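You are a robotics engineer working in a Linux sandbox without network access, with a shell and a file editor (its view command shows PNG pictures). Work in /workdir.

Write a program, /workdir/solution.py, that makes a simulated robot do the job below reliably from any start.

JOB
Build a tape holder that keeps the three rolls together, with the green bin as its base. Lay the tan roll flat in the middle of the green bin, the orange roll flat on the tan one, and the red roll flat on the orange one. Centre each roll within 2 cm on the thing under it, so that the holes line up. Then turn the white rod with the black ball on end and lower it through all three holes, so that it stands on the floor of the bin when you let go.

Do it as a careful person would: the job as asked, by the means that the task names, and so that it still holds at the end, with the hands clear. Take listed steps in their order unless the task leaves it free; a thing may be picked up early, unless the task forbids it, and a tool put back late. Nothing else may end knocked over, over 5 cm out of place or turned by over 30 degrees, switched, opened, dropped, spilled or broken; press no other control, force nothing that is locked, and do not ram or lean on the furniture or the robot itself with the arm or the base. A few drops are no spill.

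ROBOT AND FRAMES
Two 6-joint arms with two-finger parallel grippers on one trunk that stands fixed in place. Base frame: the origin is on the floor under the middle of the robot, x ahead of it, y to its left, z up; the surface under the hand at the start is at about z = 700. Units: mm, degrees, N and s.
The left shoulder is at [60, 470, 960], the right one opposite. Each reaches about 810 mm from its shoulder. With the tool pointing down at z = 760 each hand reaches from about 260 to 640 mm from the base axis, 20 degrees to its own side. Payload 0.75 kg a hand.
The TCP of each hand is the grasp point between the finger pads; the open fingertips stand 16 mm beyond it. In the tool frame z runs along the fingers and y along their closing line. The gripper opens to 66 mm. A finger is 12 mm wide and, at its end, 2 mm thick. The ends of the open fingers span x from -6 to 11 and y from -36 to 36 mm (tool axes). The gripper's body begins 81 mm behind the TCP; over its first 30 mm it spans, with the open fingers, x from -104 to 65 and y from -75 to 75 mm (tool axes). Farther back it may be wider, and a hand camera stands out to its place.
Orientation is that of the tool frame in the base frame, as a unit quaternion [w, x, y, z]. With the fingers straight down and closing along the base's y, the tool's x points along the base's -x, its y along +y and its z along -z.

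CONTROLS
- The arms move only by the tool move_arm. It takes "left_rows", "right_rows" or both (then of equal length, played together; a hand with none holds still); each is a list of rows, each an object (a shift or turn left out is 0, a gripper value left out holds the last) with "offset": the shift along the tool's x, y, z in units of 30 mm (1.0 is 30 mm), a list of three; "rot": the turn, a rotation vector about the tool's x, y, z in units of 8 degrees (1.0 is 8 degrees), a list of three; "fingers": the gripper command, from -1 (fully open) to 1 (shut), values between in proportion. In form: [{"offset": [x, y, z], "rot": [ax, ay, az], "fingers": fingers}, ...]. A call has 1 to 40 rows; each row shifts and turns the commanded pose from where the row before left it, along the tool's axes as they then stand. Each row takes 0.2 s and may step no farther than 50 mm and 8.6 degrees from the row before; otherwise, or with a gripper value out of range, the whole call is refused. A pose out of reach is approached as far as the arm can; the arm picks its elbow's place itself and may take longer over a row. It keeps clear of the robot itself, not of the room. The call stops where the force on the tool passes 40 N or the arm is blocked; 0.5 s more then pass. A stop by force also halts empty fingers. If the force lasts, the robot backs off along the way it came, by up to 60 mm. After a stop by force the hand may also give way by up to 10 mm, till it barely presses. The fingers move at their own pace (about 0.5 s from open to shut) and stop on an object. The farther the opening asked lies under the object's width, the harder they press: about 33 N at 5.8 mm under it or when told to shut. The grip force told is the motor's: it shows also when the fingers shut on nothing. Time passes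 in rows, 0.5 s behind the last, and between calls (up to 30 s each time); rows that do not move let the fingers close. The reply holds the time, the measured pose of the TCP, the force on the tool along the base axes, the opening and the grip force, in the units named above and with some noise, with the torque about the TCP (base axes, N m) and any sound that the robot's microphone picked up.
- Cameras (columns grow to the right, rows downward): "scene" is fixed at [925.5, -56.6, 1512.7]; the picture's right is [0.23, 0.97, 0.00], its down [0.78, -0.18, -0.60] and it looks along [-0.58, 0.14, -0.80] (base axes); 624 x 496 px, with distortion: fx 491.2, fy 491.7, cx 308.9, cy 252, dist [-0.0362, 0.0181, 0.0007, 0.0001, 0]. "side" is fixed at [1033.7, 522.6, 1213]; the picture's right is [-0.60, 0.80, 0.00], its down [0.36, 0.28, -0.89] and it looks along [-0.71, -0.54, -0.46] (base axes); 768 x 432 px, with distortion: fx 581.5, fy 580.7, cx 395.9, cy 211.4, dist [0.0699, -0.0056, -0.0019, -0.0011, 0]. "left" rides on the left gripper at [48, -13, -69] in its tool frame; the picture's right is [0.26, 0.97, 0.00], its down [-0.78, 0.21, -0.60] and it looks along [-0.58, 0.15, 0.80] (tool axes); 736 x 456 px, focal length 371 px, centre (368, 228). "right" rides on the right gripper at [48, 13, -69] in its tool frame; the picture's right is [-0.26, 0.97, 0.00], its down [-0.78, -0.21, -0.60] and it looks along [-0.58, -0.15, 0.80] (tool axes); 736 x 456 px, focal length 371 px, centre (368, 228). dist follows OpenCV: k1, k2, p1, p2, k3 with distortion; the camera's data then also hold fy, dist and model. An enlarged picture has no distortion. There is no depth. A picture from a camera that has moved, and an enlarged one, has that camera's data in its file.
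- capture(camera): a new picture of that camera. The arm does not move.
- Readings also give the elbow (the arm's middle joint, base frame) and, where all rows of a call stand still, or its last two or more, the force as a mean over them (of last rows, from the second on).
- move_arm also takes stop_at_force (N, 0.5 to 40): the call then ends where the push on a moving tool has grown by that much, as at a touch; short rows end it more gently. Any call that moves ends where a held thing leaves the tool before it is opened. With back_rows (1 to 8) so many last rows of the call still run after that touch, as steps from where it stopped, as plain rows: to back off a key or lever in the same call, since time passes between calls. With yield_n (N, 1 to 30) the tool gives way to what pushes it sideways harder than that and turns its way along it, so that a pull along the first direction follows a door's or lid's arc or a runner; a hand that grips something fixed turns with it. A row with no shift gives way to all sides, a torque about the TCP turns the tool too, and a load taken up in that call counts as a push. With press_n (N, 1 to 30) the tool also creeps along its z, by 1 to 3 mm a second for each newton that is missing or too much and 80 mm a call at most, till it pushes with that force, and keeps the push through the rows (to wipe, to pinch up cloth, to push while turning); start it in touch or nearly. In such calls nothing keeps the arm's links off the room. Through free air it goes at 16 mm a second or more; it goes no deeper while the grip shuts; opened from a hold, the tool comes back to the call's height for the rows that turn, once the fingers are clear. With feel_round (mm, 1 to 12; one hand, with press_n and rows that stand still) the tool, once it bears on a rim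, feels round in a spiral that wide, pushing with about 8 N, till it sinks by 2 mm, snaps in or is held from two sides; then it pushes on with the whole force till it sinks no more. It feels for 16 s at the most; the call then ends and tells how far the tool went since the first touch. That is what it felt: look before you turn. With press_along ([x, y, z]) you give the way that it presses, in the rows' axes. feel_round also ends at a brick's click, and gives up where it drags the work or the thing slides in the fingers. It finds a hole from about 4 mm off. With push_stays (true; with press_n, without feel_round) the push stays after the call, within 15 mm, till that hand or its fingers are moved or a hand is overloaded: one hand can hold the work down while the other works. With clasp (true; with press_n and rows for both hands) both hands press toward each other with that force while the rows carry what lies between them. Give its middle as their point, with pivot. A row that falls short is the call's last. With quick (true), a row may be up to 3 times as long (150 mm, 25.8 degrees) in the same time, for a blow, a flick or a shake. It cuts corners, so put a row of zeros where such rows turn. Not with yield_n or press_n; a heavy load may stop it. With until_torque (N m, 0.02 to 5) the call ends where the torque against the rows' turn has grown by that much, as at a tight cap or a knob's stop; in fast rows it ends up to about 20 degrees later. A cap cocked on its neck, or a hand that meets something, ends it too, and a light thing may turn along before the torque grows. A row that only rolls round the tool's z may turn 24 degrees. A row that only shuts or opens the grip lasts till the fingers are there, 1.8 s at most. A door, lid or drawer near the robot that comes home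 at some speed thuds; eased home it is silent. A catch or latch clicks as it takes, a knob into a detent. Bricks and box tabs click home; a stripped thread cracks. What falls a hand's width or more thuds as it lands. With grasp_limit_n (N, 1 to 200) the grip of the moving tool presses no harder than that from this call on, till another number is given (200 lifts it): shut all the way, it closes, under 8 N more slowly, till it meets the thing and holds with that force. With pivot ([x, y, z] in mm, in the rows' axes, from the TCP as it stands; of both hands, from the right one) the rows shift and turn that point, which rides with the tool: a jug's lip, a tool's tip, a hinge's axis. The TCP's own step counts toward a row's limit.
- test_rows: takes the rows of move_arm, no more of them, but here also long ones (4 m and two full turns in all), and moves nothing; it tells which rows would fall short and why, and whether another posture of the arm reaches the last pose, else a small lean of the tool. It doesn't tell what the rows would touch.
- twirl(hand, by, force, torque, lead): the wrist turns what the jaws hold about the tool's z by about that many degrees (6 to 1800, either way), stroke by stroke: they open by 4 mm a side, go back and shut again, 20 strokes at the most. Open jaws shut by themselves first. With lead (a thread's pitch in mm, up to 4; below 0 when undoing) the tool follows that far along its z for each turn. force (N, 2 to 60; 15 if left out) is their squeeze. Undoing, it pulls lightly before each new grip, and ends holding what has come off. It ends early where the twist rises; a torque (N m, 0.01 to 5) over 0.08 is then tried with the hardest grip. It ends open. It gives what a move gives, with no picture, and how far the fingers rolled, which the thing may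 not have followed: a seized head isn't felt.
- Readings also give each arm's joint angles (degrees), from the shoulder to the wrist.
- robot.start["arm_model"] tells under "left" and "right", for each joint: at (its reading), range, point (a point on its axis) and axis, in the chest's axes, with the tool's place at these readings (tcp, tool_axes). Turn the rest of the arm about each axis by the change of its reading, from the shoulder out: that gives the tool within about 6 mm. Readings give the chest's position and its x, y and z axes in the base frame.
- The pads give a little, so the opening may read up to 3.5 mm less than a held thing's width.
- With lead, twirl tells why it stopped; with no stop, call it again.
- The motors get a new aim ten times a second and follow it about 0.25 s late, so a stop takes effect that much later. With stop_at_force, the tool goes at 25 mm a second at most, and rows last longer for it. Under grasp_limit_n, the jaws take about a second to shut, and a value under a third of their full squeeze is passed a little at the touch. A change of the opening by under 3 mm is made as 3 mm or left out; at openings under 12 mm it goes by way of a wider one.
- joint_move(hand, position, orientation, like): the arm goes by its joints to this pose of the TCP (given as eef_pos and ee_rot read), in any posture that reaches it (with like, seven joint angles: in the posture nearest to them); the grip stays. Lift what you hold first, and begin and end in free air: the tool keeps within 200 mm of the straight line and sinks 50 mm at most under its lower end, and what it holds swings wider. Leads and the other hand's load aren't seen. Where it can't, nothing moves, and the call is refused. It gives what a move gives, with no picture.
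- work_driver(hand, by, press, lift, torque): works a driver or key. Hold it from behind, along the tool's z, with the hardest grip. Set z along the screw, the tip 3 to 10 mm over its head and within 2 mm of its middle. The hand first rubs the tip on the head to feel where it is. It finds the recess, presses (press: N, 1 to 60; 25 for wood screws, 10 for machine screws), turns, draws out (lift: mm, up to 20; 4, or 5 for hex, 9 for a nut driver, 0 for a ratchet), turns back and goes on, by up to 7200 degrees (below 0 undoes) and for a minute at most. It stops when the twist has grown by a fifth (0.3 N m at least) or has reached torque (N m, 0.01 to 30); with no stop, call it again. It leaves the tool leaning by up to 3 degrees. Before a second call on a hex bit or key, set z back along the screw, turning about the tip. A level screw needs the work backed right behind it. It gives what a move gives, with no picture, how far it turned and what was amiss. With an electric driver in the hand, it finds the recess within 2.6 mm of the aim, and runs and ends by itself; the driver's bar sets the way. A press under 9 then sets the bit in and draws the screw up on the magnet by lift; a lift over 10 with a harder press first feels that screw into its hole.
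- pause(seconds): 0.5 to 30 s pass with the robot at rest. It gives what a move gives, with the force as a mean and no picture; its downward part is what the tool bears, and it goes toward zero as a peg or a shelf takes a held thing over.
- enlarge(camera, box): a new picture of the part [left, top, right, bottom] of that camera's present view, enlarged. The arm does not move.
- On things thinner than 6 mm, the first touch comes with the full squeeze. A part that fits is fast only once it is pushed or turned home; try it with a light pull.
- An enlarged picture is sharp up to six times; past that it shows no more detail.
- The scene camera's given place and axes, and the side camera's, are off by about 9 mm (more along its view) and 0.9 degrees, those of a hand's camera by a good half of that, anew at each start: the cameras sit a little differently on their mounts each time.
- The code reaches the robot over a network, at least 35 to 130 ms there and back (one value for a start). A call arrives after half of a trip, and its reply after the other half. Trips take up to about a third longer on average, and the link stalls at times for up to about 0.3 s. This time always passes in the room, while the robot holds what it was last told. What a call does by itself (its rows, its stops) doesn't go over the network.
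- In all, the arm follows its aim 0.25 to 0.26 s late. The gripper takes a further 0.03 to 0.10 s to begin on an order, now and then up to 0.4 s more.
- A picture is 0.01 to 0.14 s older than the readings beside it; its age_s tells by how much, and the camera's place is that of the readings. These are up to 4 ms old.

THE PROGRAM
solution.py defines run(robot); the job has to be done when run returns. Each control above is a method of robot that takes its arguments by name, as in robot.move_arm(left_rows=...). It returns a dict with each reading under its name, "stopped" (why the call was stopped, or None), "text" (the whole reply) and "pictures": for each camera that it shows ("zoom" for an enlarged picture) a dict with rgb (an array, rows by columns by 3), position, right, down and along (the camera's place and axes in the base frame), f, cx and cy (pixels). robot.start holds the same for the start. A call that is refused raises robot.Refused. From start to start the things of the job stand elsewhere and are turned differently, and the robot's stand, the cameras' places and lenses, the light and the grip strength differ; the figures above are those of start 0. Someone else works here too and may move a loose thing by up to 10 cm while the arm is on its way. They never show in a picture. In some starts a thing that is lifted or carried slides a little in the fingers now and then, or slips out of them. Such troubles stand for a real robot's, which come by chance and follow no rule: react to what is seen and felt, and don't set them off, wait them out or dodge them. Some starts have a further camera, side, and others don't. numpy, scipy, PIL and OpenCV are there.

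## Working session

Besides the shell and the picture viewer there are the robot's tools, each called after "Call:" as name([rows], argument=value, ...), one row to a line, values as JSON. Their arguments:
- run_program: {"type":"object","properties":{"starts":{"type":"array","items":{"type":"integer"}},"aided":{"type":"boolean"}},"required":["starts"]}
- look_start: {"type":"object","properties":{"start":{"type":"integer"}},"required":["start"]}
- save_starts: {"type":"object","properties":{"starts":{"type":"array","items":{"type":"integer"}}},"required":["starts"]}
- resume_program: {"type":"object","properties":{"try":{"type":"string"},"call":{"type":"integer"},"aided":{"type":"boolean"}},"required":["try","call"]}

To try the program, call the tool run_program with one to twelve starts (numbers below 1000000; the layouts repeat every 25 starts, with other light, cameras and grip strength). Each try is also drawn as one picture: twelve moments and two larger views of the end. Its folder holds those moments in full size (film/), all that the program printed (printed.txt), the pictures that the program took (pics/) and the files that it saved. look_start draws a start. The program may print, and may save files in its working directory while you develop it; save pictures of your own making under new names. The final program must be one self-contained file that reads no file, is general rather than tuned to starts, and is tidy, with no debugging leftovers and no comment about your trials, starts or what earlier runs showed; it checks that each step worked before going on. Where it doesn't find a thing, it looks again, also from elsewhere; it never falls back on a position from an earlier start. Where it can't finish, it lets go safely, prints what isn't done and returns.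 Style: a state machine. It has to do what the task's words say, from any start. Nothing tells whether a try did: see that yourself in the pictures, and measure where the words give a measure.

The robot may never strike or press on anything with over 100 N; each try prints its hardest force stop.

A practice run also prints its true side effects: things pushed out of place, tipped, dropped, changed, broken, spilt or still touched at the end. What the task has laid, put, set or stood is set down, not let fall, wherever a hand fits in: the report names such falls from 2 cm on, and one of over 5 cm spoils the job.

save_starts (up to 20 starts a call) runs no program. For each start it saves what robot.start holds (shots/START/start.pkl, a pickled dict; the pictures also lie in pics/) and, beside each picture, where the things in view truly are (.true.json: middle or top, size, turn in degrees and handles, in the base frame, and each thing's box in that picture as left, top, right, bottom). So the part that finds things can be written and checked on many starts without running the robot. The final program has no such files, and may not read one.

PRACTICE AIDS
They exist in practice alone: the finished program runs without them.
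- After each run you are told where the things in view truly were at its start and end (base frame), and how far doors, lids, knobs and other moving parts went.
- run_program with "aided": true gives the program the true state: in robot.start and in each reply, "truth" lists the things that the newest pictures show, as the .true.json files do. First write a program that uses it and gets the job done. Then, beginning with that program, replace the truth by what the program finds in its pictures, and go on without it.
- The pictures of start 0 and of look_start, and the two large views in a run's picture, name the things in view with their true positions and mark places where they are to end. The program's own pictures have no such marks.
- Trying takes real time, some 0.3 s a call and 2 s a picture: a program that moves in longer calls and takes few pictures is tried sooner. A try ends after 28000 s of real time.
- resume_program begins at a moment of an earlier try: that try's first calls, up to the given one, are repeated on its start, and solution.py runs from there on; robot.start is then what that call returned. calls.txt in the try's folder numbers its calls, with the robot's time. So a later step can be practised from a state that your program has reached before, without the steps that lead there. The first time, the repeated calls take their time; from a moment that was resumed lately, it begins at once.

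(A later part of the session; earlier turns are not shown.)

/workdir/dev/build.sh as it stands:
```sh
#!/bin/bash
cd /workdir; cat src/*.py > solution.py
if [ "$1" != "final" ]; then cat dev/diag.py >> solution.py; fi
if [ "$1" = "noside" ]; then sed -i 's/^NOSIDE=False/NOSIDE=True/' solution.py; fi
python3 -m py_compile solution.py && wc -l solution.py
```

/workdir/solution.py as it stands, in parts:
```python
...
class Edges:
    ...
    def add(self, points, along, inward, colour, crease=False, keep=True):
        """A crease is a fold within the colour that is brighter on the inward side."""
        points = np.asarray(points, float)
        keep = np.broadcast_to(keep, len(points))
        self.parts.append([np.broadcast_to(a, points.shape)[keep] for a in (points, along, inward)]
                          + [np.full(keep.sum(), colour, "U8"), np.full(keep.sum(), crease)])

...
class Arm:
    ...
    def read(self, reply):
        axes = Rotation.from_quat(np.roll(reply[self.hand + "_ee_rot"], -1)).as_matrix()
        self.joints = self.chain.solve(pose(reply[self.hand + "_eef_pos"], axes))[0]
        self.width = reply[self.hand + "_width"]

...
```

```bash
cd /workdir && cat src/h_world.py
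```

```text
# ---------------------------------------------------------------- what the cameras have shown

class World:
    """The things of the job. One that is in a hand, or whose place isn't known, is not `found`."""

    CLUTTER_TOP = TABLE_Z + 72

    def __init__(self, robot):
        self.robot = robot
        self.bin, self.rod = Bin(), Rod()
        self.rolls = [Roll("tan", 48), Roll("orange", 50), Roll("red", 48)]
        self.order = [self.bin, *self.rolls, self.rod]
        self.views = {name: View(picture, Body(camera_pose(picture)), colour_balance(picture["rgb"]))
                      for name, picture in robot.start["pictures"].items() if name not in HANDS}
        self.aligned = self.anchored = False
        self.surveyed = list(self.views.values())
        self.bare = self.tidy = np.full(GRID.shape[:2], 99.0)

    @property
    def things(self):
        return [thing for thing in self.order if thing.found]

    @property
    def holder(self):
        """The bin and what is in its place on it, from the bottom up."""
        return list(itertools.takewhile(self.in_place, self.order))

    @property
    def wanted(self):
        """The first thing that isn't in its place yet, if any."""
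        return next((thing for thing in self.order if not self.in_place(thing)), None)

    def seat(self, thing):
        """Where the thing's middle belongs, given the things that go under it."""
        under = self.order[1:self.order.index(thing)]
        middle = np.mean([other.position for other in under or [self.bin]], axis=0)
        height = Rod.HALF if thing is self.rod else thing.rest + sum(2 * roll.rest for roll in under)
        return np.r_[middle[:2], TABLE_Z + Bin.FLOOR_Z + height]

    def in_place(self, thing):
        """Whether the thing is seen where it belongs, and was set down there rather than dropped."""
        if thing is self.bin or not thing.found:
            return thing.found
        if not thing.laid:
            return False
        seat = self.seat(thing)
        if thing is self.rod:
            return thing.tilt > 65 and apart(thing.position, seat) < 25 and abs(thing.position[2] - seat[2]) < 10
        under = self.order[self.order.index(thing) - 1]
        return apart(thing.position, under.position) < 14 and thing.lies_on(seat[2] - thing.rest)

    def blocker(self, thing):
        """A later thing that has come to lie in the holder or on this thing, if any."""
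        for other in self.order[:self.order.index(thing):-1]:
            if other.found and other.position[2] > TABLE_Z + other.rest + 5:
                if apart(other.position, self.bin.position) < 110 or thing.distance(other.points).min() < 12:
                    return other
        return None

    def covered(self, thing):
        """Whether the thing is a roll that another one hides by lying on it."""
        return thing.found and thing in self.rolls and any(
            roll.found and apart(roll.position, thing.position) < 45 and roll.position[2] > thing.position[2] + 30
            for roll in self.rolls)

    def under_bin(self, thing, place):
        """Whether that place on the table is taken by the bin."""
        return (thing is not self.bin and self.bin.found
                and np.all(abs(to_local(self.bin.pose, place[:3, 3])[:2]) < Bin.BODY))

    def settle(self, thing):
        """A thing that seems to lie flat on the table or on its seat is taken to do so exactly."""
        if not self.under_bin(thing, thing.pose):
            if thing.lies_on(TABLE_Z, 22 if thing.tilt < 6 else 10):
                thing.level(TABLE_Z)
        elif thing in self.rolls and thing.lies_on(base := self.seat(thing)[2] - thing.rest):
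            thing.level(base)

    def room(self, points, ignore=None):
        """How far the points keep from the things."""
        return min([thing.distance(points).min() for thing in self.things if thing is not ignore], default=999.0)

    def clutter_room(self, points):
        """How far the points keep from whatever else is on the table."""
        return np.maximum(self.lookup(self.tidy, points), points[:, 2] - self.CLUTTER_TOP).min()

    def clearance(self, points):
        return min(self.room(points), self.clutter_room(points), points[:, 2].min() - TABLE_Z)

    @staticmethod
    def lookup(chart, points):
        cells = np.clip(np.round((points[:, :2] - GRID[0, 0]) / CELL), 0, np.array(chart.shape) - 1)
        return chart[tuple(cells.astype(int).T)]

    # The fixed cameras

    def wide_views(self):
        for name, view in self.views.items():
            self.views[name] = View(self.robot.capture(camera=name)["pictures"][name], view.body, view.gains)
        return list(self.views.values())

    def close_views(self, points):
        """Enlarged pictures of the points, from those of the fixed cameras that take them in."""
        views = []
        for name, view in self.views.items():
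            if view.shows(points).mean() > 0.5:
                pixels = view.project(points)
                box = np.r_[np.maximum(pixels.min(0) - 18, 0), np.minimum(pixels.max(0) + 18, view.size)]
                picture = self.robot.enlarge(camera=name, box=box.astype(int).tolist())["pictures"]["zoom"]
                views.append(View(picture, view.body, view.gains))
        return views

    def survey(self):
        """Takes a thorough look at everything; the arms are out of the way."""
        count = len(self.order) + 1
        while len(self.holder) < count:  # A thing that has left the holder has uncovered another.
            count = len(self.holder)
            for thing in self.refresh(self.check_holder(), thorough=True):
                thing.found = False
        self.surveyed = list(self.views.values())
        self.chart_table()

    def check_holder(self):
        """Looks closely at the holder, also for a next thing that is missing. Gives what is seen on it."""
        holder, wanted = self.holder, self.wanted
        missing = wanted is not None and not wanted.found and wanted is not self.bin
        if len(holder) + missing < 2:
            return []
        close = self.close_views(np.r_[self.bin.points, self.bin.points + 60 * (len(holder) - 1) * UP])
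        fit = self.adjust(close, {}, (6, 3, 1.5), holder, shift=2.0)
        seen = [thing for thing in holder if fit.witnesses(thing, share=0.6)]
        if self.covered(self.rolls[0]):
            self.check_covered(self.rolls[0], close)
        if missing:
            seat, shifts = self.seat(wanted), [np.zeros(3), *(20 * circle(8))]
            if wanted is self.rod:  # It may lean, and its foot may have caught on a roll.
                guesses = [pose(seat + s / 2 + height * UP, turn_onto(Rod.AXIS, Rod.HALF * UP + 1.4 * s))
                           for s in shifts for height in (0, 45)]
            else:
                guesses = [pose(seat + s) for s in shifts]
            wanted.found = best_fit(wanted, close, guesses, self.things, [15, 15, 8, 8, 8, 8]) > 0.6
            self.settle(wanted)
            seen += [wanted] * wanted.found
        return seen

    def check_covered(self, roll, views):
        """Too little shows of the covered roll for a fit: it is tried at each place along the bin instead."""
        here, counts = roll.pose, {}
        places = {shift: moved(here, shift * self.bin.pose[:3, 0]) for shift in range(-21, 22, 3)}
        for shift, roll.pose in places.items():
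            counts[shift] = sum(np.sum(abs(Match(view, roll, 2, self.things).errors()) < 1.6) for view in views)
        best = max(counts, key=counts.get)
        roll.pose = places[best] if counts[best] > max(14, *(2 * counts[shift] for shift in (-3, 0, 3))) else here

    def refresh(self, skipped=(), thorough=False):
        """Looks for the things with the fixed cameras. Gives those that they don't show."""
        views = self.wide_views()
        if not self.aligned:
            self.align(*views)
        return [thing for thing in (self.bin, self.rod, *self.rolls[::-1])
                if thing not in skipped and not self.covered(thing)
                and not self.track(thing, views, thorough and thing.handled)]

    def align(self, first, *others):
        """Sets the fixed cameras' poses so that they agree with each other and with the things' sizes."""
        for thing in self.order:
            self.locate(thing, [first])
        for view in others:
            shifts = []
            for thing in self.things:
                known = thing.pose
                near = [guess for guess in likely_poses(thing, view) if apart(guess[:3, 3], known[:3, 3]) < 70]
                if best_fit(thing, [view], near, self.things):
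                    shifts.append(known[:3, 3] - thing.position)
                thing.pose = known
            if shifts:
                view.body.pose = moved(view.body.pose, np.median(shifts, axis=0))
        cameras = {view.body: [10, 10, 10, 1, 1, 1] for view in (first, *others)}
        self.adjust([first, *others], cameras, (14, 8, 4, 2))
        close = [view for thing in self.things for view in self.close_views(thing.points)]
        self.adjust(close, cameras, (8, 4, 3, 2, 1.5, 1.5), shift=12.0)
        self.aligned = len(self.things) > 1

    def track(self, thing, views, thorough):
        """Follows the thing in the wide pictures, and checks any change in close ones. Tells whether it is seen."""
        before, found, riders = thing.pose, thing.found, self.holder[1:] if thing is self.bin else []
        share = self.locate(thing, views, thorough)
        change = np.linalg.norm(difference(thing.pose, before))
        guesses = [before] * found + [thing.pose] * bool(share and (change > 8 or not found))
        thing.pose, thing.found = before, found
        if found and share > 0.6 and change < 3:
            return True
        close = [view for guess in guesses for view in self.close_views(to_world(guess, thing.hull))]
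        if not best_fit(thing, close, guesses, self.things, reaches=(12, 6, 3, 1.5)):
            return False
        thing.found = True
        self.settle(thing)
        for rider in riders:
            rider.pose = moved(rider.pose, thing.position - before[:3, 3])
        return True

    def locate(self, thing, views, thorough=False):
        """Finds the thing in the pictures, where it was or elsewhere. Gives the share of it that they show."""
        before = thing.pose
        share = thing.found and best_fit(thing, views, [before], self.things, reaches=(8, 4, 2))
        if share < 0.65 or apart(thing.position, before[:3, 3]) > 4:
            guesses = [p for view in views for p in likely_poses(thing, view) if not self.under_bin(thing, p)]
            share = best_fit(thing, views, [before] * thing.found + guesses, self.things)
        if thorough and thing.tilts and share < 0.72:
            share = self.locate_askew(thing, views, share)
        if share:
            thing.found = True
            self.settle(thing)
        return share

    def locate_askew(self, thing, views, share):
        """Tries the poses that a fall may leave a thing in, and keeps one that beats the share clearly."""
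        flat, guesses = thing.pose, [thing.pose] * (share > 0)
        for view, height, askew in itertools.product(views, (0, 55, 110), (False, True)):
            guesses += likely_poses(thing, view, TABLE_Z + height, 4 if askew else 1, askew)
        better = best_fit(thing, views, guesses, self.things, [30, 30, 30, 20, 20, 20])
        lowest = thing.points[:, 2].min() - TABLE_Z
        if better > max(share + 0.12, 0.45) and lowest > -25 and (thing.tilt > 8 or lowest > 25 or not share):
            return better
        thing.pose = flat
        return share

    def adjust(self, views, free, reaches, things=None, shift=5.0):
        """Fits the things and the `free` bodies together. Covered rolls go along with the bin."""
        riders, before = [roll for roll in self.holder if self.covered(roll)], self.bin.position
        things = [thing for thing in things or self.things if thing not in riders]
        free = {**{thing: doubt_of(thing, shift, shift / 2) for thing in things}, **free}
        fit = Fit(list(itertools.product(views, things)), free, reaches, {*self.things, *things})
        for rider in riders:
            rider.pose = moved(rider.pose, self.bin.position - before)
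        return fit

    def chart_table(self):
        """Charts how far each cell is from where the table isn't seen bare, and from clutter."""
        bare, area = np.zeros((2, *GRID.shape[:2]), bool)
        for view in self.surveyed:
            eye, behind = view.camera[:3, 3], np.zeros(GRID.shape[:2], np.uint8)
            for thing in self.things:
                cast = eye + (thing.points - eye) * ((TABLE_Z - eye[2]) / (thing.points[:, 2:] - eye[2]))
                cells = ((cast[:, :2] - GRID[0, 0]) / CELL).astype(np.int32)[:, ::-1]
                cv2.fillConvexPoly(behind, cv2.convexHull(cells.copy()), 1)
            outline = table_area(view) > 0
            bare |= outline & (from_above(view, "table", TABLE_Z) > 0.5)
            area |= outline & (cv2.dilate(behind, np.ones((7, 7))) == 0)
        clutter = cv2.morphologyEx((area & ~bare).astype(np.uint8), cv2.MORPH_OPEN, np.ones((5, 5)))
        bare = cv2.morphologyEx(bare.astype(np.uint8), cv2.MORPH_CLOSE, np.ones((3, 3)))
        self.bare = CELL * cv2.distanceTransform(bare, cv2.DIST_L2, 3)
        self.tidy = CELL * np.minimum(cv2.distanceTransform(1 - clutter, cv2.DIST_L2, 3), 25)

    # The hands' cameras

    def take_bearings(self, arm, target):
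        """Learns from a picture of the target, and of what is near it, where the hand truly is."""
        view, believed = arm.view(), arm.tool
        leeway = 25 if arm.sighted else 75
        guesses, best = [believed], None
        if not arm.sighted:
            base = target.position[2] - target.rest
            guesses += [moved(believed, target.position - p[:3, 3]) for p in likely_poses(target, view, base, 3)]
        for guess in guesses:
            view.body.pose = guess
            fit = Fit([(view, thing) for thing in self.things], {view.body: [10, 10, 8, 4, 4, 4]},
                      (10, 5, 2.5) if arm.sighted else (25, 12, 6, 3), self.things)
            if apart(view.body.position, believed[:3, 3]) < leeway and (best is None or fit.merit() > best[0]):
                best = fit.merit(), view.body.pose
        view.body.pose = best[1] if best else believed
        if not best or not best_fit(target, [view], [target.pose], self.things):
            arm.sighted = False
            raise Trouble(f"the {arm.hand} hand's camera doesn't show the {target.name} where it was")
        self.adjust([view], {view.body: [5, 5, 5, 2, 2, 2]}, (3, 1.5), shift=2.0)
        if not self.anchored:  # The arm tells the hand's place better than the fixed cameras do.
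            shift, self.anchored = (believed[:3, 3] - view.body.position) * [1, 1, 0], True
            for body in (view.body, *self.things, *(fixed.body for fixed in self.views.values())):
                body.pose = moved(body.pose, shift)
            self.chart_table()
        arm.learn(view.body.pose)

    def look_for(self, thing, arm):
        """Looks for the thing with the fixed cameras and then with the hand's. Tells whether it is found."""
        if self.track(thing, self.wide_views(), thorough=True):
            return True
        view = arm.view()
        Fit([(view, other) for other in self.things], {view.body: [8, 8, 8, 4, 4, 4]}, (30, 15, 8, 4), self.things)
        return self.locate(thing, [view], thorough=True) > 0

    @staticmethod
    def measure(arm, thing, guesses):
        """Sees how the thing sits in the fingers, from guesses in the tool's frame. Gives that and the picture."""
        view, options = arm.view(), []
        view.body.pose = np.eye(4)
        for thing.pose in guesses:
            fit = Fit([(view, thing)], {thing: [6, 2, 8, 4, 8, 4]}, (10, 6, 3, 1.5))
            if fit.witnesses(thing, share=0.4):
                change = difference(thing.pose, guesses[0]) * [0.2, 0.2, 0.2, 0.4, 0.4, 0.4]
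                options.append((fit.merit() - np.linalg.norm(change), thing.pose))
        held = max(options, key=lambda option: option[0])[1] if options else guesses[0]
        view.body.pose, thing.pose = arm.tool, arm.tool @ held
        if not options:
            raise Trouble(f"the {thing.name} isn't seen in the fingers")
        return held, view

    def relate(self, arm, thing, guesses):
        """Sees how the held thing sits in the fingers and where it is among the others. Gives the former."""
        view = self.measure(arm, thing, guesses)[1]
        near = [other for other in self.things if apart(other.position, thing.position) < 120]
        close = self.close_views(np.vstack([other.points for other in (thing, *near)]))
        drift = np.minimum(1 + 0.03 * arm.miss(arm.last_seen) + 6 * (not arm.sighted), [6, 6, 4])
        free = {thing: [10, 10, 8, 6, 6, 6], view.body: [*drift, 1.5, 1.5, 1.5]}
        views, things = [view, *close], [*self.things, thing]
        fit = self.adjust(views, free, (14, 8, 4, 2, 1.5), things, shift=2.0)
        if close and not set(close) & set(fit.witnesses(thing)):  # The hand may be farther off than thought.
            merit, poses = fit.merit(), {body: body.pose for body in (view.body, *things)}
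            wider = self.adjust(views, free, (30, 14, 8, 4, 2, 1.5), things, shift=2.0)
            if wider.merit() > merit + 10:
                fit = wider
            else:
                for body in poses:
                    body.pose = poses[body]
        under = [other for other in near if apart(other.position, thing.position) < 45]
        if under and not any(fit.witnesses(other, share=0.35) for other in under):
            raise Trouble(f"what is under the {thing.name} isn't seen where it was")
        arm.learn(view.body.pose)
        return inverse(view.body.pose) @ thing.pose

    def inspect(self, arm, thing):
        """Takes a close look at a thing that the hand has just let go."""
        view, close = arm.view(), self.close_views(thing.points)
        free = {thing: [6] * 6, view.body: [3, 3, 2, 1, 1, 1]}
        thing.found = bool(self.adjust([view, *close], free, (12, 6, 3, 1.5), shift=2.0).witnesses(thing))
        self.settle(thing)
```

```bash
cd /workdir && cat src/i_plan.py; cat dev/brief.sh; cat dev/diag.py
```

```text
# ---------------------------------------------------------------- planning a move

Grip = collections.namedtuple("Grip", "opening least most force")
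WALL = Grip(opening=44, least=13, most=23, force=200)  # A roll by its wall, one finger in the hole.
FACES = Grip(opening=66, least=42, most=53, force=200)  # A roll that stands on edge.
TUBE = Grip(opening=38, least=20, most=29, force=200)
BALL = Grip(opening=56, least=33, most=44, force=10)  # So light that the rod pivots and comes to hang.
PAD = np.array([3.0, 0, 0])  # The middle between the finger pads, in the tool frame.
FINGERTIP = 16.0
LEANS = (0, 10, -10, 20, -20, 25, -25, 30, -30, 36, -36, 42, -42)
BALL_CREEP = 2.0  # Allowance for the ball's creeping toward the tool's -x as the rod pivots.
MOST_LAG = 22.0  # How far off plumb the fingers' friction may keep the hanging rod.
TIGHTEST = -8.0  # The least ease with which a move is carried through once the thing is in the hand.
TOPPLING = 42.0  # A roll that stood on edge is let go at this tilt, from which it sinks flat.
HAND_BODY = np.array([*itertools.product(np.linspace(-104, 65, 6), np.linspace(-75, 75, 5), (-81, -111)),
                      *itertools.product((30, 70), (-35, 0, 35), (-50,)),
                      *itertools.product((-50, 50), (-50, 50), (-150, -200))], float)
# The two lower rolls have little play in the bin. Each goes in tilted, nudges one long wall with
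# its low side and then comes level: height over its seat, shift toward that wall, and tilt.
INTO_THE_BIN = {
    "tan roll": ((74, 0, 8), (53, 0, 8), (51, 8, 8), (36, 5, 5), (22, 2.5, 0), (-1, 2.5, 0)),
    "orange roll": ((30, 0, 8), (7, 0, 8), (6.5, 8, 8), (2.5, 4.5, 3), (-1.5, 3, 0)),
}
THROUGH_THE_HOLES = (164, 120, 76, 32, -4.5)  # Heights of the rod's foot; it is aimed anew in each roll.


@functools.cache
def finger_points(opening):
    tip, root = np.array([FINGERTIP, -1.3, 8.5, 1.5]), np.array([-55, -19, 22, 23])
    return np.array([(x, side * (opening / 2 + y), z) for z, back, front, thickness in np.linspace(tip, root, 9)
                     for x, y in ((back, thickness), (front, thickness), (PAD[0], 0)) for side in (-1, 1)])


def hand_points(opening):
    return np.r_[finger_points(round(opening)), HAND_BODY]


def wall_grasps(roll, most_lean):
    """For each way of holding the wall, the tool's poses round the ring, in the roll's frame."""
    face = np.eye(3) if roll.axis[2] > 0 else DOWN
    for side, lean in itertools.product((90, -90), LEANS):
        if abs(lean) <= most_lean:
            half = max(33 - 0.57 * abs(lean), 13) / 2  # Leaning fingers wedge in the ring if they go deep.
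            first = (pose([roll.WALL_MIDDLE, 0, roll.rest - half], about_z(side) @ DOWN @ about_y(lean))
                     @ pose(-PAD - UP * (FINGERTIP - half / np.cos(np.radians(lean)))))
            yield [pose(axes=face @ about_z(angle)) @ first for angle in range(0, 360, 15)]


def face_grasps(roll):
    """The tool's poses across the two faces of a roll on edge, in the roll's frame."""
    for side in (90, -90):
        first = pose([roll.WALL_MIDDLE, 0, 0], about_y(-90) @ about_z(side)) @ pose(-PAD)
        yield [pose(axes=about_z(angle)) @ first for angle in range(0, 360, 10)]


def rod_grasps(rod, grip):
    """For each way of holding it, the tool's poses at the ball or across the tube, in the rod's frame."""
    sways = (0, 8, -8) if grip is BALL else (0, 12, -12, 22, -22, 30, -30)
    for yaw, lean in itertools.product(range(0, 360, 30 if rod.tilt > 78 else 180), LEANS):
        upright = about_z(bearing(rod.axis) + yaw) @ DOWN
        places = [rod.BALL_X] if grip is BALL else (0, 22, 44) if yaw else (0, -22, -44)  # Most of it stays in sight.
        yield [inverse(rod.pose) @ pose(rod.point(x), upright @ turn([sway, 0, 0]) @ about_y(lean))
               @ pose(-PAD - [BALL_CREEP * (grip is BALL), 0, 2 + abs(sway) / 5]) for x in places for sway in sways]


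class Move:
    """One arm's taking of one thing, to put it in the holder or, if `spot` is a pose, on the table there."""

    def __init__(self, world, arm, thing, grip, grasp, least_ease):
        self.world, self.arm, self.thing, self.grip, self.grasp = world, arm, thing, grip, grasp
        self.held, self.hanging, self.spot = inverse(grasp), grip is BALL, None
        self.opening = 30 if grip is WALL and world.under_bin(thing, thing.pose) else grip.opening
        self.yaw, self.side, self.setbacks, self.least_ease = 0.0, 1, 0, least_ease

    @property
    def into_bin(self):
        return self.spot is None and self.thing.name in INTO_THE_BIN

    def guesses(self):
        """How the thing may sit in the fingers by now: as last seen, or turned and slid in them."""
        if self.grip is BALL:
            turns = itertools.product((0, 12, -12), (0, 12, -12, 25, -25), [0])
            return [pose(slide, turn(vector)) @ self.held for vector in turns for slide in ((0, 0, 0), (-8, 0, 4))]
        slides = itertools.product((0, 10, 20, 30), (0, 15, -15, 30, -30, 50, -50))
        return [self.held] + [pose(z * UP, about_y(angle)) @ inverse(self.grasp) for z, angle in slides]

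    def rate(self, tools, opening):
        """How well the arm takes the poses and the hand fits in at the last of them."""
        ease = 30.0
        for tool in reversed(tools):
            ease = min(ease, self.arm.ease(tool))
            if ease < self.least_ease:
                return -np.inf
        fingers, body = to_world(tools[-1], finger_points(opening)), to_world(tools[-1], HAND_BODY)
        room = min(self.world.room(fingers, self.thing) - 2, self.world.room(body) - 8, body[:, 2].min() - TABLE_Z - 12)
        if room < min(self.least_ease, 0) / 6 or fingers[:, 2].min() < TABLE_Z + 2.5:
            return -np.inf
        tidy = self.world.clutter_room(np.r_[fingers, body])
        lean = angle_between(tools[-1][:3, 2], -UP)
        awkward = 0.3 * lean + (0.025 if self.grip is WALL else 0.008) * lean ** 2
        return ease + 1.5 * min(room, 15) + 2 * min(tidy, 15) - awkward

    # Taking it

    @property
    def pick(self):
        return self.thing.pose @ self.grasp

    def way_up(self):
        """The tool's poses as it lifts the thing. The rod's ball rises on an arc, toward the foot if need be."""
        pick, rod = self.pick, self.thing
        if not self.hanging:
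            return [raised(pick, 35)]
        under = [other.points[:, 2].max() for other in self.world.things
                 if other is not rod and apart(other.position, rod.position) < 0.7 * other.radius]
        rise = max(max(under, default=TABLE_Z) + Rod.HALF + Rod.BALL_X + 30 - pick[2, 3], 35)
        tops = {pull: moved(pick, rise * UP - pull * rod.axis * [1, 1, 0]) for pull in (0, 80, 160)}
        pull = max(tops, key=lambda pull: min(self.arm.ease(tops[pull]), 22))
        return [moved(pick, rise * np.sin(a) * UP - pull * (1 - np.cos(a)) * rod.axis * [1, 1, 0])
                for a in np.radians((15, 35, 60, 90))]

    def rate_pick(self):
        pick = self.pick
        if pick[2, 2] > -0.5 or self.arm.ease(pick) < self.least_ease:
            return -np.inf
        merit = self.rate([backed(pick, 90), self.way_up()[-1], pick], self.opening)
        foot_in_sight = self.held[0, 0] > 0  # The camera looks toward the tool's -x.
        if self.grip is TUBE:  # It is held best at its middle and with level fingers, and seen best by its ball.
            return merit - 0.15 * abs(self.grasp[0, 3]) - 60 * pick[2, 1] ** 2 - 15 * foot_in_sight
        return merit + 12 * (self.grip is BALL and foot_in_sight)

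    # Turning the rod on end

    @property
    def hang(self):
        """The angle between the fingers and the rod."""
        return np.degrees(np.arctan2(self.held[0, 0], -self.held[2, 0]))

    def hung(self, tool, lag):
        """The rod's pose once it has swung in the fingers till it is no more than `lag` off plumb."""
        rod = tool @ self.held
        swing = turn(unit(np.cross(rod[:3, 0], UP)) * max(angle_between(rod[:3, 0], UP) - lag, 0))
        ball = to_world(rod, Rod.BALL_X * Rod.AXIS)
        return pose(ball, swing) @ moved(rod, -ball)

    def best_hang(self):
        """The merit of the best angle between the fingers and the rod for putting it down, and that angle."""
        trial, hangs, merits = copy.copy(self), np.arange(-6, 73, 6), []
        for hang in hangs:
            axes = about_y(90 - hang)
            trial.held = pose(PAD + 2 * UP - Rod.BALL_X * axes[:, 0], axes)
            merits.append(max(trial.rate_drop() for trial.yaw, trial.side in trial.turns()))
        return max((min(merits[i - 2:i + 2]), hangs[i]) for i in range(2, len(hangs) - 1))

    def turning_place(self, hang):
        """An upright pose nearby from which the tool can lean well past `hang` with the rod hanging free."""
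        arm, options = self.arm, []
        here = arm.coordinates(arm.tool)
        height = TABLE_Z + Rod.HALF + Rod.BALL_X + 40 - arm.chain.shoulder[2]
        for distance, swing, spin in itertools.product(
                range(340, 600, 50), here[1] + np.arange(-40, 41, 10), (-150, -120, -90, 90, 120, 150)):
            upright = arm.pose_at([distance, swing, height, spin, 0, 0, 0])
            tools = [upright @ pose(axes=about_y(hang + more)) for more in (-10, 10, MOST_LAG + 4)]
            ease = min(arm.ease(tool) for tool in tools)
            if ease > 0:
                room = min(self.world.clearance(np.r_[to_world(tool, HAND_BODY), self.load(tool)]) for tool in tools)
                bare = self.world.lookup(self.world.bare, upright[None, :3, 3])[0]
                detour = 0.05 * arm.miss(upright) + 0.03 * abs(spin - here[3]) - 0.1 * abs(spin)
                options.append((min(ease, 20) + 2 * min(room, 34) + 0.3 * min(bare, 80) - detour, upright))
        if not options:
            raise Trouble(f"the {arm.hand} arm has no room to turn the rod")
        return max(options, key=lambda option: option[0])[1]

    # Putting it down

    @property
    def goal(self):
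        """Where the thing's middle is to end."""
        if self.spot is None:
            return self.world.seat(self.thing)
        height = Rod.HALF if self.grip is BALL else self.thing.rest
        if self.grip is FACES:
            height = heading(TOPPLING) @ [height, Roll.OUTER - 1, 0]
        return np.r_[self.spot[:2, 3], TABLE_Z + height]

    @property
    def is_down(self):
        if self.grip is WALL:
            return self.thing.lies_on(self.goal[2] - self.thing.rest, 3.6)
        return self.thing.position[2] < self.goal[2] + 7

    def holding(self, middle, yaw):
        """The tool's pose in which the thing is at `middle` and lies or stands as it is to."""
        axis = DOWN @ self.held[:3, :3] @ self.thing.AXIS
        aim = UP if self.grip is BALL else self.thing.flat_axis(axis)
        if self.grip is FACES:
            aim = heading(TOPPLING) @ [self.side * UP, unit(axis * [1, 1, 0]), np.zeros(3)]
        axes = about_z(yaw) @ turn_onto(axis, aim) @ DOWN
        return pose(middle - axes @ self.held[:3, 3], axes)

    def way_down(self):
        """The tool's poses from over the goal down to it."""
        world, middle = self.world, self.goal
        if not self.into_bin:
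            tool = self.holding(middle, self.yaw)
            heights = THROUGH_THE_HOLES if self.grip is BALL and self.spot is None else (30, 10, -1.5)
            return [raised(tool, height) for height in heights]
        tool = self.holding(middle, bearing(world.bin.pose[:3, 0]) + self.yaw)
        across = self.side * world.bin.pose[:3, 1]
        return [pose(middle + height * UP + shift * across, turn(tilt * np.cross(UP, across))) @ moved(tool, -middle)
                for height, shift, tilt in INTO_THE_BIN[self.thing.name]]

    def turns(self):
        """The yaws of the tool, and the sides to tilt to, with which the thing can be put down."""
        if self.into_bin:  # Two flats have to face the long walls, and the one in the fingers a short wall.
            return itertools.product((72, 108, 252, 288), (1, -1))
        if self.grip is TUBE:
            axis = self.holding(UP, 0)[:3, :3] @ self.held[:3, 0]
            return [(bearing(self.spot[:3, 0]) - bearing(axis), 1)]
        return itertools.product(range(0, 360, 15), (1, -1) if self.grip is FACES else (1,))

    def rate_drop(self):
        way = self.way_down()
        eye = way[0] @ self.arm.mount
        holes_in_sight = self.grip is BALL and angle_between(eye[:3, 2], way[0][:3, 3] - 250 * UP - eye[:3, 3]) < 42
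        return self.rate(way, self.grip.most) + 10 * holes_in_sight

    def choose_drop(self, start):
        """Settles on the best way to put the thing down, coming from the pose `start`. Gives its merit."""
        if self.hanging:
            return self.best_hang()[0]
        spin, options = self.arm.coordinates(start)[3], []
        for self.yaw, self.side in self.turns():
            merit = self.rate_drop()
            if merit > -np.inf:
                merit -= 0.06 * abs(self.arm.coordinates(self.way_down()[0])[3] - spin)
            options.append((merit, self.yaw, self.side))
        merit, self.yaw, self.side = max(options)
        return merit

    def load(self, tool):
        """Points on the thing while the tool holds it in that pose."""
        frames = [self.hung(tool, lag) for lag in (0, MOST_LAG)] if self.hanging else [tool @ self.held]
        return np.vstack([to_world(frame, self.thing.hull) for frame in frames])


def route(world, arm, end, load=None):
    """A low way for the tool to a pose over `end` that keeps the hand and its load clear of everything."""
    start, hand = arm.tool, hand_points(max(arm.opening, arm.width))
    least_ease = min(arm.ease(start), TIGHTEST) - 2

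    def room(tool):
        return world.clearance(to_world(tool, hand) if load is None else np.r_[to_world(tool, hand), load(tool)])

    def height_range(tool):
        """The lowest and the highest good height over that pose. A stretched arm makes do with less room."""
        column = [raised(tool, lift) for lift in range(0, 260, 8)]
        column = [tool for tool in column if arm.ease(tool) > least_ease]
        for tools, enough, least in (([t for t in column if arm.solve(t)[1] > 22], 32, 14), (column, 14, 6)):
            low = next((tool for tool in tools if room(tool) >= enough), None)
            if low is None and tools:
                low = max(tools, key=lambda tool: round(room(tool)))
            if tools and room(low) > least:
                return low[2, 3], tools[-1][2, 3]
        return (tool[2, 3], tool[2, 3] + 30) if tool is start else None

    first, last, options = arm.coordinates(start), arm.coordinates(end), []
    for lean, bulge in itertools.product((1, 0), (0, -60, 60, -130)):
        via = arm.pose_at((first + last) / 2 * [1, 1, 1, 1, lean, lean, lean] + bulge * np.eye(7)[0])
        tools = [start, *arm.between(start, via, 22), *arm.between(via, end, 22)]
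        ranges = list(itertools.takewhile(lambda found: found is not None, map(height_range, tools)))
        if len(ranges) == len(tools):
            (floors, ceilings), steps = np.transpose(ranges), np.arange(len(tools))
            heights = np.minimum(np.max(floors - 14 * abs(steps - steps[:, None]), axis=1), ceilings)
            tools = [raised(tool, height - tool[2, 3]) for tool, height in zip(tools, heights)]
            strains = [max(25 - arm.solve(tool)[1], 0) for tool in tools]
            if max(strains) <= max(strains[0], strains[-1]) + 2:
                return tools
            options.append((max(strains), tools))
    if not options:
        raise Trouble(f"the {arm.hand} arm has no clear way to where it is to go")
    return min(options, key=lambda option: option[0])[1]


class Planner:
    """Chooses moves. It shuns the tool's poses in `failed`, from which earlier moves went wrong."""

    def __init__(self, world, arms, failed):
        self.world, self.arms, self.failed = world, arms, failed
        self.drops, self.most_lean, self.least_ease = {}, 0, 0

    def choose(self, thing):
        """The next move that brings the thing toward its place.

        Upright fingers hold a roll best, but a stretched arm takes its own friction for a push.
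        """
        blocker = self.world.blocker(thing)
        flat_enough = thing is self.world.rod or thing.tilt < (7 if thing.name in INTO_THE_BIN else 45)
        for self.most_lean, self.least_ease in ((20, 16), (30, 16), (30, 9), (42, 9), (42, 0)):
            if blocker:
                move = self.relay(blocker, onward=False)
            else:
                move = flat_enough and self.direct(thing)[1] or self.relay(thing)
            move = move or not flat_enough and self.relay(thing, onward=False)
            if move:
                move.least_ease -= 7  # It is kept even if a closer look shows it to be a little tighter.
                return move
        return None

    def kinds(self, thing, to_table):
        """Grips, each with a list of grasps that hold the thing alike."""
        if isinstance(thing, Rod):
            grip = TUBE if to_table and thing.tilt < 45 else BALL
            return [(grip, grasps) for grasps in rod_grasps(thing, grip)]
        if thing.tilt > 45:
            return [(FACES, grasps) for grasps in face_grasps(thing)]
        return [(WALL, grasps) for grasps in wall_grasps(thing, self.most_lean)]

    def best_pick(self, arm, thing, grip, grasps):
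        def merit(move):
            alike = sum(np.linalg.norm(difference(move.pick, tool)) < 30 for tool in self.failed)
            return move.rate_pick() - 20 * alike

        moves = [Move(self.world, arm, thing, grip, grasp, self.least_ease) for grasp in grasps]
        return max(((merit(move), move) for move in moves), key=lambda option: option[0])

    def direct(self, thing):
        """The best single move of the thing into the holder, with its merit."""
        best = -np.inf, None
        for arm, (kind, (grip, grasps)) in itertools.product(self.arms, enumerate(self.kinds(thing, False))):
            key = arm, self.least_ease, grip is BALL or (kind, self.most_lean)
            if self.drops.get(key, 0) > -np.inf:
                merit, move = self.best_pick(arm, thing, grip, grasps)
                if merit > -np.inf:
                    if key not in self.drops:
                        self.drops[key] = move.choose_drop(move.pick)
                    best = max(best, (merit + self.drops[key], move), key=lambda option: option[0])
        return best

    def spots(self, thing):
        """Poses in which the thing would lie on bare table with room round it, the handiest first."""
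        world, spots = self.world, []
        for place, yaw in itertools.product(GRID[::6, ::6].reshape(-1, 2), thing.yaws[::4]):
            spot = pose([*place, TABLE_Z + thing.rest], about_z(yaw))
            handle = to_world(spot, [Rod.BALL_X * (thing is world.rod), 0, 0])
            reach = min(apart(handle, arm.chain.shoulder) for arm in self.arms)
            if 260 < reach < 620 and world.lookup(world.bare, spot[None, :3, 3]) > 20:
                points = to_world(spot, thing.hull)
                if world.lookup(world.bare, points).min() > 10 and world.room(points, thing) > 24:
                    spots.append((apart(place, thing.position) + 0.5 * apart(handle, world.bin.position), spot))
        return [spot for _, spot in sorted(spots, key=lambda option: option[0])]

    def relay(self, thing, onward=True):
        """A move of the thing to a spot on the table; if `onward`, to one from which it can go into the holder."""
        picks = [self.best_pick(arm, thing, *kind) for arm in self.arms for kind in self.kinds(thing, True)]
        picks = sorted((pick for pick in picks if pick[0] > -np.inf), key=lambda pick: -pick[0])[:10]
        here, options = thing.pose, []
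        for spot in self.spots(thing)[:300] if picks else ():
            thing.pose = spot
            further = self.direct(thing)[0] if onward else 0.0
            thing.pose = here
            for merit, move in picks if further > -np.inf else ():
                move = copy.copy(move)
                move.spot = spot
                merit += further + move.choose_drop(move.pick)
                if merit > -np.inf:
                    options.append((merit, move))
            if len({id(move.spot) for _, move in options}) >= 8:
                break
        return max(options, key=lambda option: option[0], default=(-np.inf, None))[1]

    def divert(self, move):
        """Gives a move that is under way a spot on the table as its goal, and tells whether there is one."""
        spots = self.spots(move.thing)
        for move.least_ease, move.spot in itertools.product((16, 0), spots):
            if move.choose_drop(move.arm.tool) > -np.inf:
                move.least_ease = TIGHTEST
                return True
        return False


def parking_pose(world, arm):
    """A pose near the shoulder in which the arm hides little of the table."""
    outward = np.sign(arm.chain.shoulder[1])
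    table = np.array(list(itertools.product(range(320, 640, 75), range(-400, 401, 80), [TABLE_Z + 40])), float)

    def hiding(tool):
        elbow, wrist, _ = arm.chain.links(arm.solve(tool)[0])
        links = np.r_[np.linspace(elbow, wrist, 6), np.linspace(wrist, tool[:3, 3], 5)]
        total = 0.0
        for view in world.views.values():
            eye = view.camera[:3, 3]
            off = np.linalg.norm(np.cross(unit(table - eye)[:, None], links - eye), axis=-1).min(1)
            total += np.exp(-(off / 110) ** 2).sum()
        return total + 0.01 * abs(arm.coordinates(tool)[1])

    return min((arm.pose_at([270, outward * swing, 40, 0, 0, 0, 0]) for swing in (-5, 20, 45, 70)), key=hiding)


def lookouts(arm):
    """Poses from which the hand's camera takes in the table."""
    inward = -np.sign(arm.chain.shoulder[1])
    return [arm.pose_at([300, inward * swing, 20, 0, 0, 0, 0]) for swing in (20, 55)]
#!/bin/bash
# brief view: plans, troubles, surveys' holder count, sounds
for r in "$@"; do echo "== $r"; grep -E '^\[ *[0-9]+\] plan|^Trouble|^The|^Not|CRASH|SOUND|stopped' /workdir/runs/$r/diag.txt | sed -E 's/ +/ /g; s/\[ /[/g; s/\.([] ])/\1/g; s/plan ->APPROACH//; s/stopped: time.*stopped in/stopped in/; s/ opening [0-9]+//' | cut -c1-130 | uniq -c | sed 's/^ *1 //' ; done


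# ================= development hook (not part of the program)
import pickle, time, traceback
np.set_printoptions(precision=1,suppress=True,linewidth=200)
_NAMES={'tape roll':'tan roll','marking tape roll':'orange roll','warning tape roll':'red roll','parts bin':'green bin','downrod':'rod'}
NOSIDE=False
class _Rec:
    def __init__(s,robot):
        s._r=robot;s.log=[];s.truth={};s.Refused=robot.Refused;s.start=robot.start;s.note(robot.start);s.n=0
        if NOSIDE: s.start=dict(s.start,pictures={k:v for k,v in s.start['pictures'].items() if k!='side'})
        s.log.append(('start',None,s.strip(s.start)))
    def strip(s,r):
        r=dict(r)
        if r.get('pictures'): r['pictures']={k:{a:b for a,b in p.items() if a!='rgb'} for k,p in r['pictures'].items()}
        return r
    def note(s,r):
        for t in r.get('truth') or []:
            if t['name'] in _NAMES: s.truth[_NAMES[t['name']]]=t
    def __getattr__(s,name):
        f=getattr(s._r,name)
        def call(**kw):
            try: r=f(**kw)
            except s.Refused as e:
                s.log.append((name,kw,('refused',str(e))));raise
            s.n+=1;s.note(r);s.log.append((name,kw,s.strip(r)));s.last=r
            if r.get('stopped'): print('   stopped:',r['text'][:60].replace('\n',' '),r['stopped'])
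            if 'sound' in r.get('text',''): print('   SOUND',[l for l in r['text'].split('\n') if 'sound' in l])
            return r
        return call
def _report(job,rec,name,res):
    W=job.world;m=job.move;out=f'[{rec.n:3d}] {name:8s}->{res:8s}'
    def mid(t): return t.position+(30*UP if t is W.bin else 0)
    T=rec.truth;g=np.zeros(3)
    if 'green bin' in T and W.bin.found: g=np.array(T['green bin']['centre'])-mid(W.bin)
    if name=='survey':
        out+=f' gauge{g[:2]}'
        for t in W.order:
            out+=f' {t.name.split()[0]}'+(f'{(mid(t)+g-T[t.name]["centre"]) if t.name in T else mid(t)}' if t.found else ' MISSING')
        out+=f' holder {len(W.holder)}'
    elif m is not None:
        a=m.arm;t=m.thing
        if name=='plan':
            c=a.coordinates(m.pick)
            out+=f' {t.name} {a.hand} {"spot "+str(m.spot[:2,3]) if m.spot is not None else ""} pick{c[[0,3,4,5]].round()} opening {m.opening}'
        else:
            out+=f' w{a.width} tool{a.tool[:3,3]+g}'
            if name in('approach',): out+=f' off{a.offsets} rem{a.remainder[:3]}'
            if t.name in T:
                tt=T[t.name];out+=f' true{tt["centre"]} tilt{tt["tilt"]} est-true{t.position+g-tt["centre"]} tilt{t.tilt:.1f}'
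                if isinstance(t,Roll) and name=='grasp': out+=f' phase{wrap(bearing(a.tool[:3,1])-tt["yaw"]-18,36):.1f}'
                if name in('align','lower','release') and 'green bin' in T: out+=f' inbin{(np.array(tt["centre"])-T["green bin"]["centre"])@about_z(T["green bin"]["yaw"])} ph{wrap(tt["yaw"]-T["green bin"]["yaw"],36)}'
            if name in('upend','carry'): out+=f' at{a.coordinates(a.tool)[[0,3,4,5]].round()}'
            if job.holding and t is W.rod: out+=f' hang{m.hang:.0f} ball{to_world(m.held,[82,0,0])}'
            elif job.holding: out+=f' held{m.held[:3,3]} ax{m.held[:3,:3]@t.AXIS*57.3}'
    print(out)
_run=run
def run(robot):
    rec=_Rec(robot);t0=time.process_time()
    for st in State:
        name=st.name.lower()
        if hasattr(Job,name) and not hasattr(getattr(Job,name),'wrapped'):
            def wrap_(f,name):
                def g(self):
                    res='TROUBLE'
                    try:
                        r=f(self);res=r.name;return r
                    finally:
                        try: _report(self,self.world.robot,name,res)
                        except Exception as e: print('report failed',repr(e))
                g.wrapped=True;return g
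            setattr(Job,name,wrap_(getattr(Job,name),name))
    if not hasattr(Job.close,'wrapped'):
        _close=Job.close
        def close(self):
            try: _close(self)
            finally:
                m=self.move;T=self.world.robot.truth.get(m.thing.name)
                if isinstance(m.thing,Roll) and T: print(f'      probe w{m.arm.width} phase{wrap(bearing(m.arm.tool[:3,1])-T["yaw"]-18,36):.1f}')
        close.wrapped=True;Job.close=close
    if getattr(robot,'replay',None) is True: return _run(rec)
    import io
    buf=io.StringIO()
    try:
        with contextlib.redirect_stdout(buf): _run(rec)
    except Exception: buf.write('CRASH '+traceback.format_exc()[-700:])
    finally:
        open('diag.txt','w').write(buf.getvalue())
        print('\n'.join(l[:150] for l in buf.getvalue().split('CRASH')[0].split('\n') if l and l[0] not in '[ ' or 'SOUND' in l)[-900:],*buf.getvalue().split('CRASH')[1:])
        print('cpu %.0f s'%(time.process_time()-t0),'side' in rec.start['pictures'])
        pickle.dump(rec.log,open('log.pkl','wb'))
```

```bash
cd /workdir && dev/build.sh final && awk 'length>120{print FILENAME": "FNR": "length}' solution.py; python3 -m pyflakes solution.py 2>&1 | head; python3 - <<'E'
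import ast,re,collections
src=open('/workdir/solution.py').read()
t=ast.parse(src)
names=set()
for n in ast.walk(t):
    if isinstance(n,(ast.FunctionDef,ast.ClassDef)): names.add(n.name)
    if isinstance(n,ast.Name) and isinstance(n.ctx,ast.Store): names.add(n.id)
    if isinstance(n,ast.Attribute) and isinstance(n.ctx,ast.Store): names.add(n.attr)
    if isinstance(n,ast.arg): names.add(n.arg)
c=collections.Counter(re.findall(r'[A-Za-z_][A-Za-z_0-9]*',src))
print([n for n in sorted(names) if c[n]<2])
E
grep -n -i -E 'truth|trial|start [0-9]|debug|TODO|open\(' solution.py; grep -n -B3 '^# -----' solution.py | head -70
```

```text
1975 solution.py
python3.13: No module named pyflakes
['approach', 'carry', 'give_up', 'plan', 'recover', 'release', 'set_aside', 'upend']
1406:        trial, hangs, merits = copy.copy(self), np.arange(-6, 73, 6), []
1409:            trial.held = pose(PAD + 2 * UP - Rod.BALL_X * axes[:, 0], axes)
1410:            merits.append(max(trial.rate_drop() for trial.yaw, trial.side in trial.turns()))
20-HANDS = ("left", "right")
21-
22-
23:# ---------------------------------------------------------------- geometry
--
121-    return np.clip((x - low) / (high - low), 0.0, 1.0)
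122-
123-
124:# ---------------------------------------------------------------- pictures
--
233-        return cv2.remap(image, pixels.astype(np.float32), None, cv2.INTER_LINEAR, borderMode=border)
234-
235-
236:# ---------------------------------------------------------------- the things
--
502-        return np.ones(points.shape[:-1])
503-
504-
505:# ---------------------------------------------------------------- fitting models to pictures
--
645-        return [m.view for m in self.matches if m.thing is thing and m.good() >= max(20, share * m.expected)]
646-
647-
648:# ---------------------------------------------------------------- finding things
--
724-    thing.pose = best[2]
725-    return best[1]
726-
727:# ---------------------------------------------------------------- arm kinematics
--
771-        return np.array([difference(self.forward(joints + 0.01 * step), here) / 0.01 for step in np.eye(6)]).T
772-
773-
774:# ---------------------------------------------------------------- moving an arm
--
919-            self.slack, self.push = self.AT_REST, 0.0
920-            raise Trouble(f"the {self.hand} arm was {reply['stopped']}")
921-
922:# ---------------------------------------------------------------- what the cameras have shown
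--
1256-        self.settle(thing)
1257-
1258-
1259:# ---------------------------------------------------------------- planning a move
--
1660-    inward = -np.sign(arm.chain.shoulder[1])
1661-    return [arm.pose_at([300, inward * swing, 20, 0, 0, 0, 0]) for swing in (20, 55)]
1662-
1663:# ---------------------------------------------------------------- the job
```

```bash
cd /workdir && cp -r src old/src_025 && printf '\n' | cat - src/f_chain.py > /tmp/x && mv /tmp/x src/f_chain.py && printf '\n' | cat - src/h_world.py > /tmp/x && mv /tmp/x src/h_world.py && printf '\n' | cat - src/j_job.py > /tmp/x && mv /tmp/x src/j_job.py && sed -i 's/trial, hangs, merits = copy.copy(self)/option, hangs, merits = copy.copy(self)/; s/trial\.held/option.held/; s/trial\.rate_drop() for trial\.yaw, trial\.side in trial\.turns()/option.rate_drop() for option.yaw, option.side in option.turns()/' src/i_plan.py && dev/build.sh final && grep -n -i trial solution.py; grep -n -B3 '^# -----' solution.py | grep -c -- '-$'; awk 'length>120' solution.py; md5sum solution.py
```

```text
1978 solution.py
29
d070c0070ef2ec4906b08dc485f37529  solution.py
```

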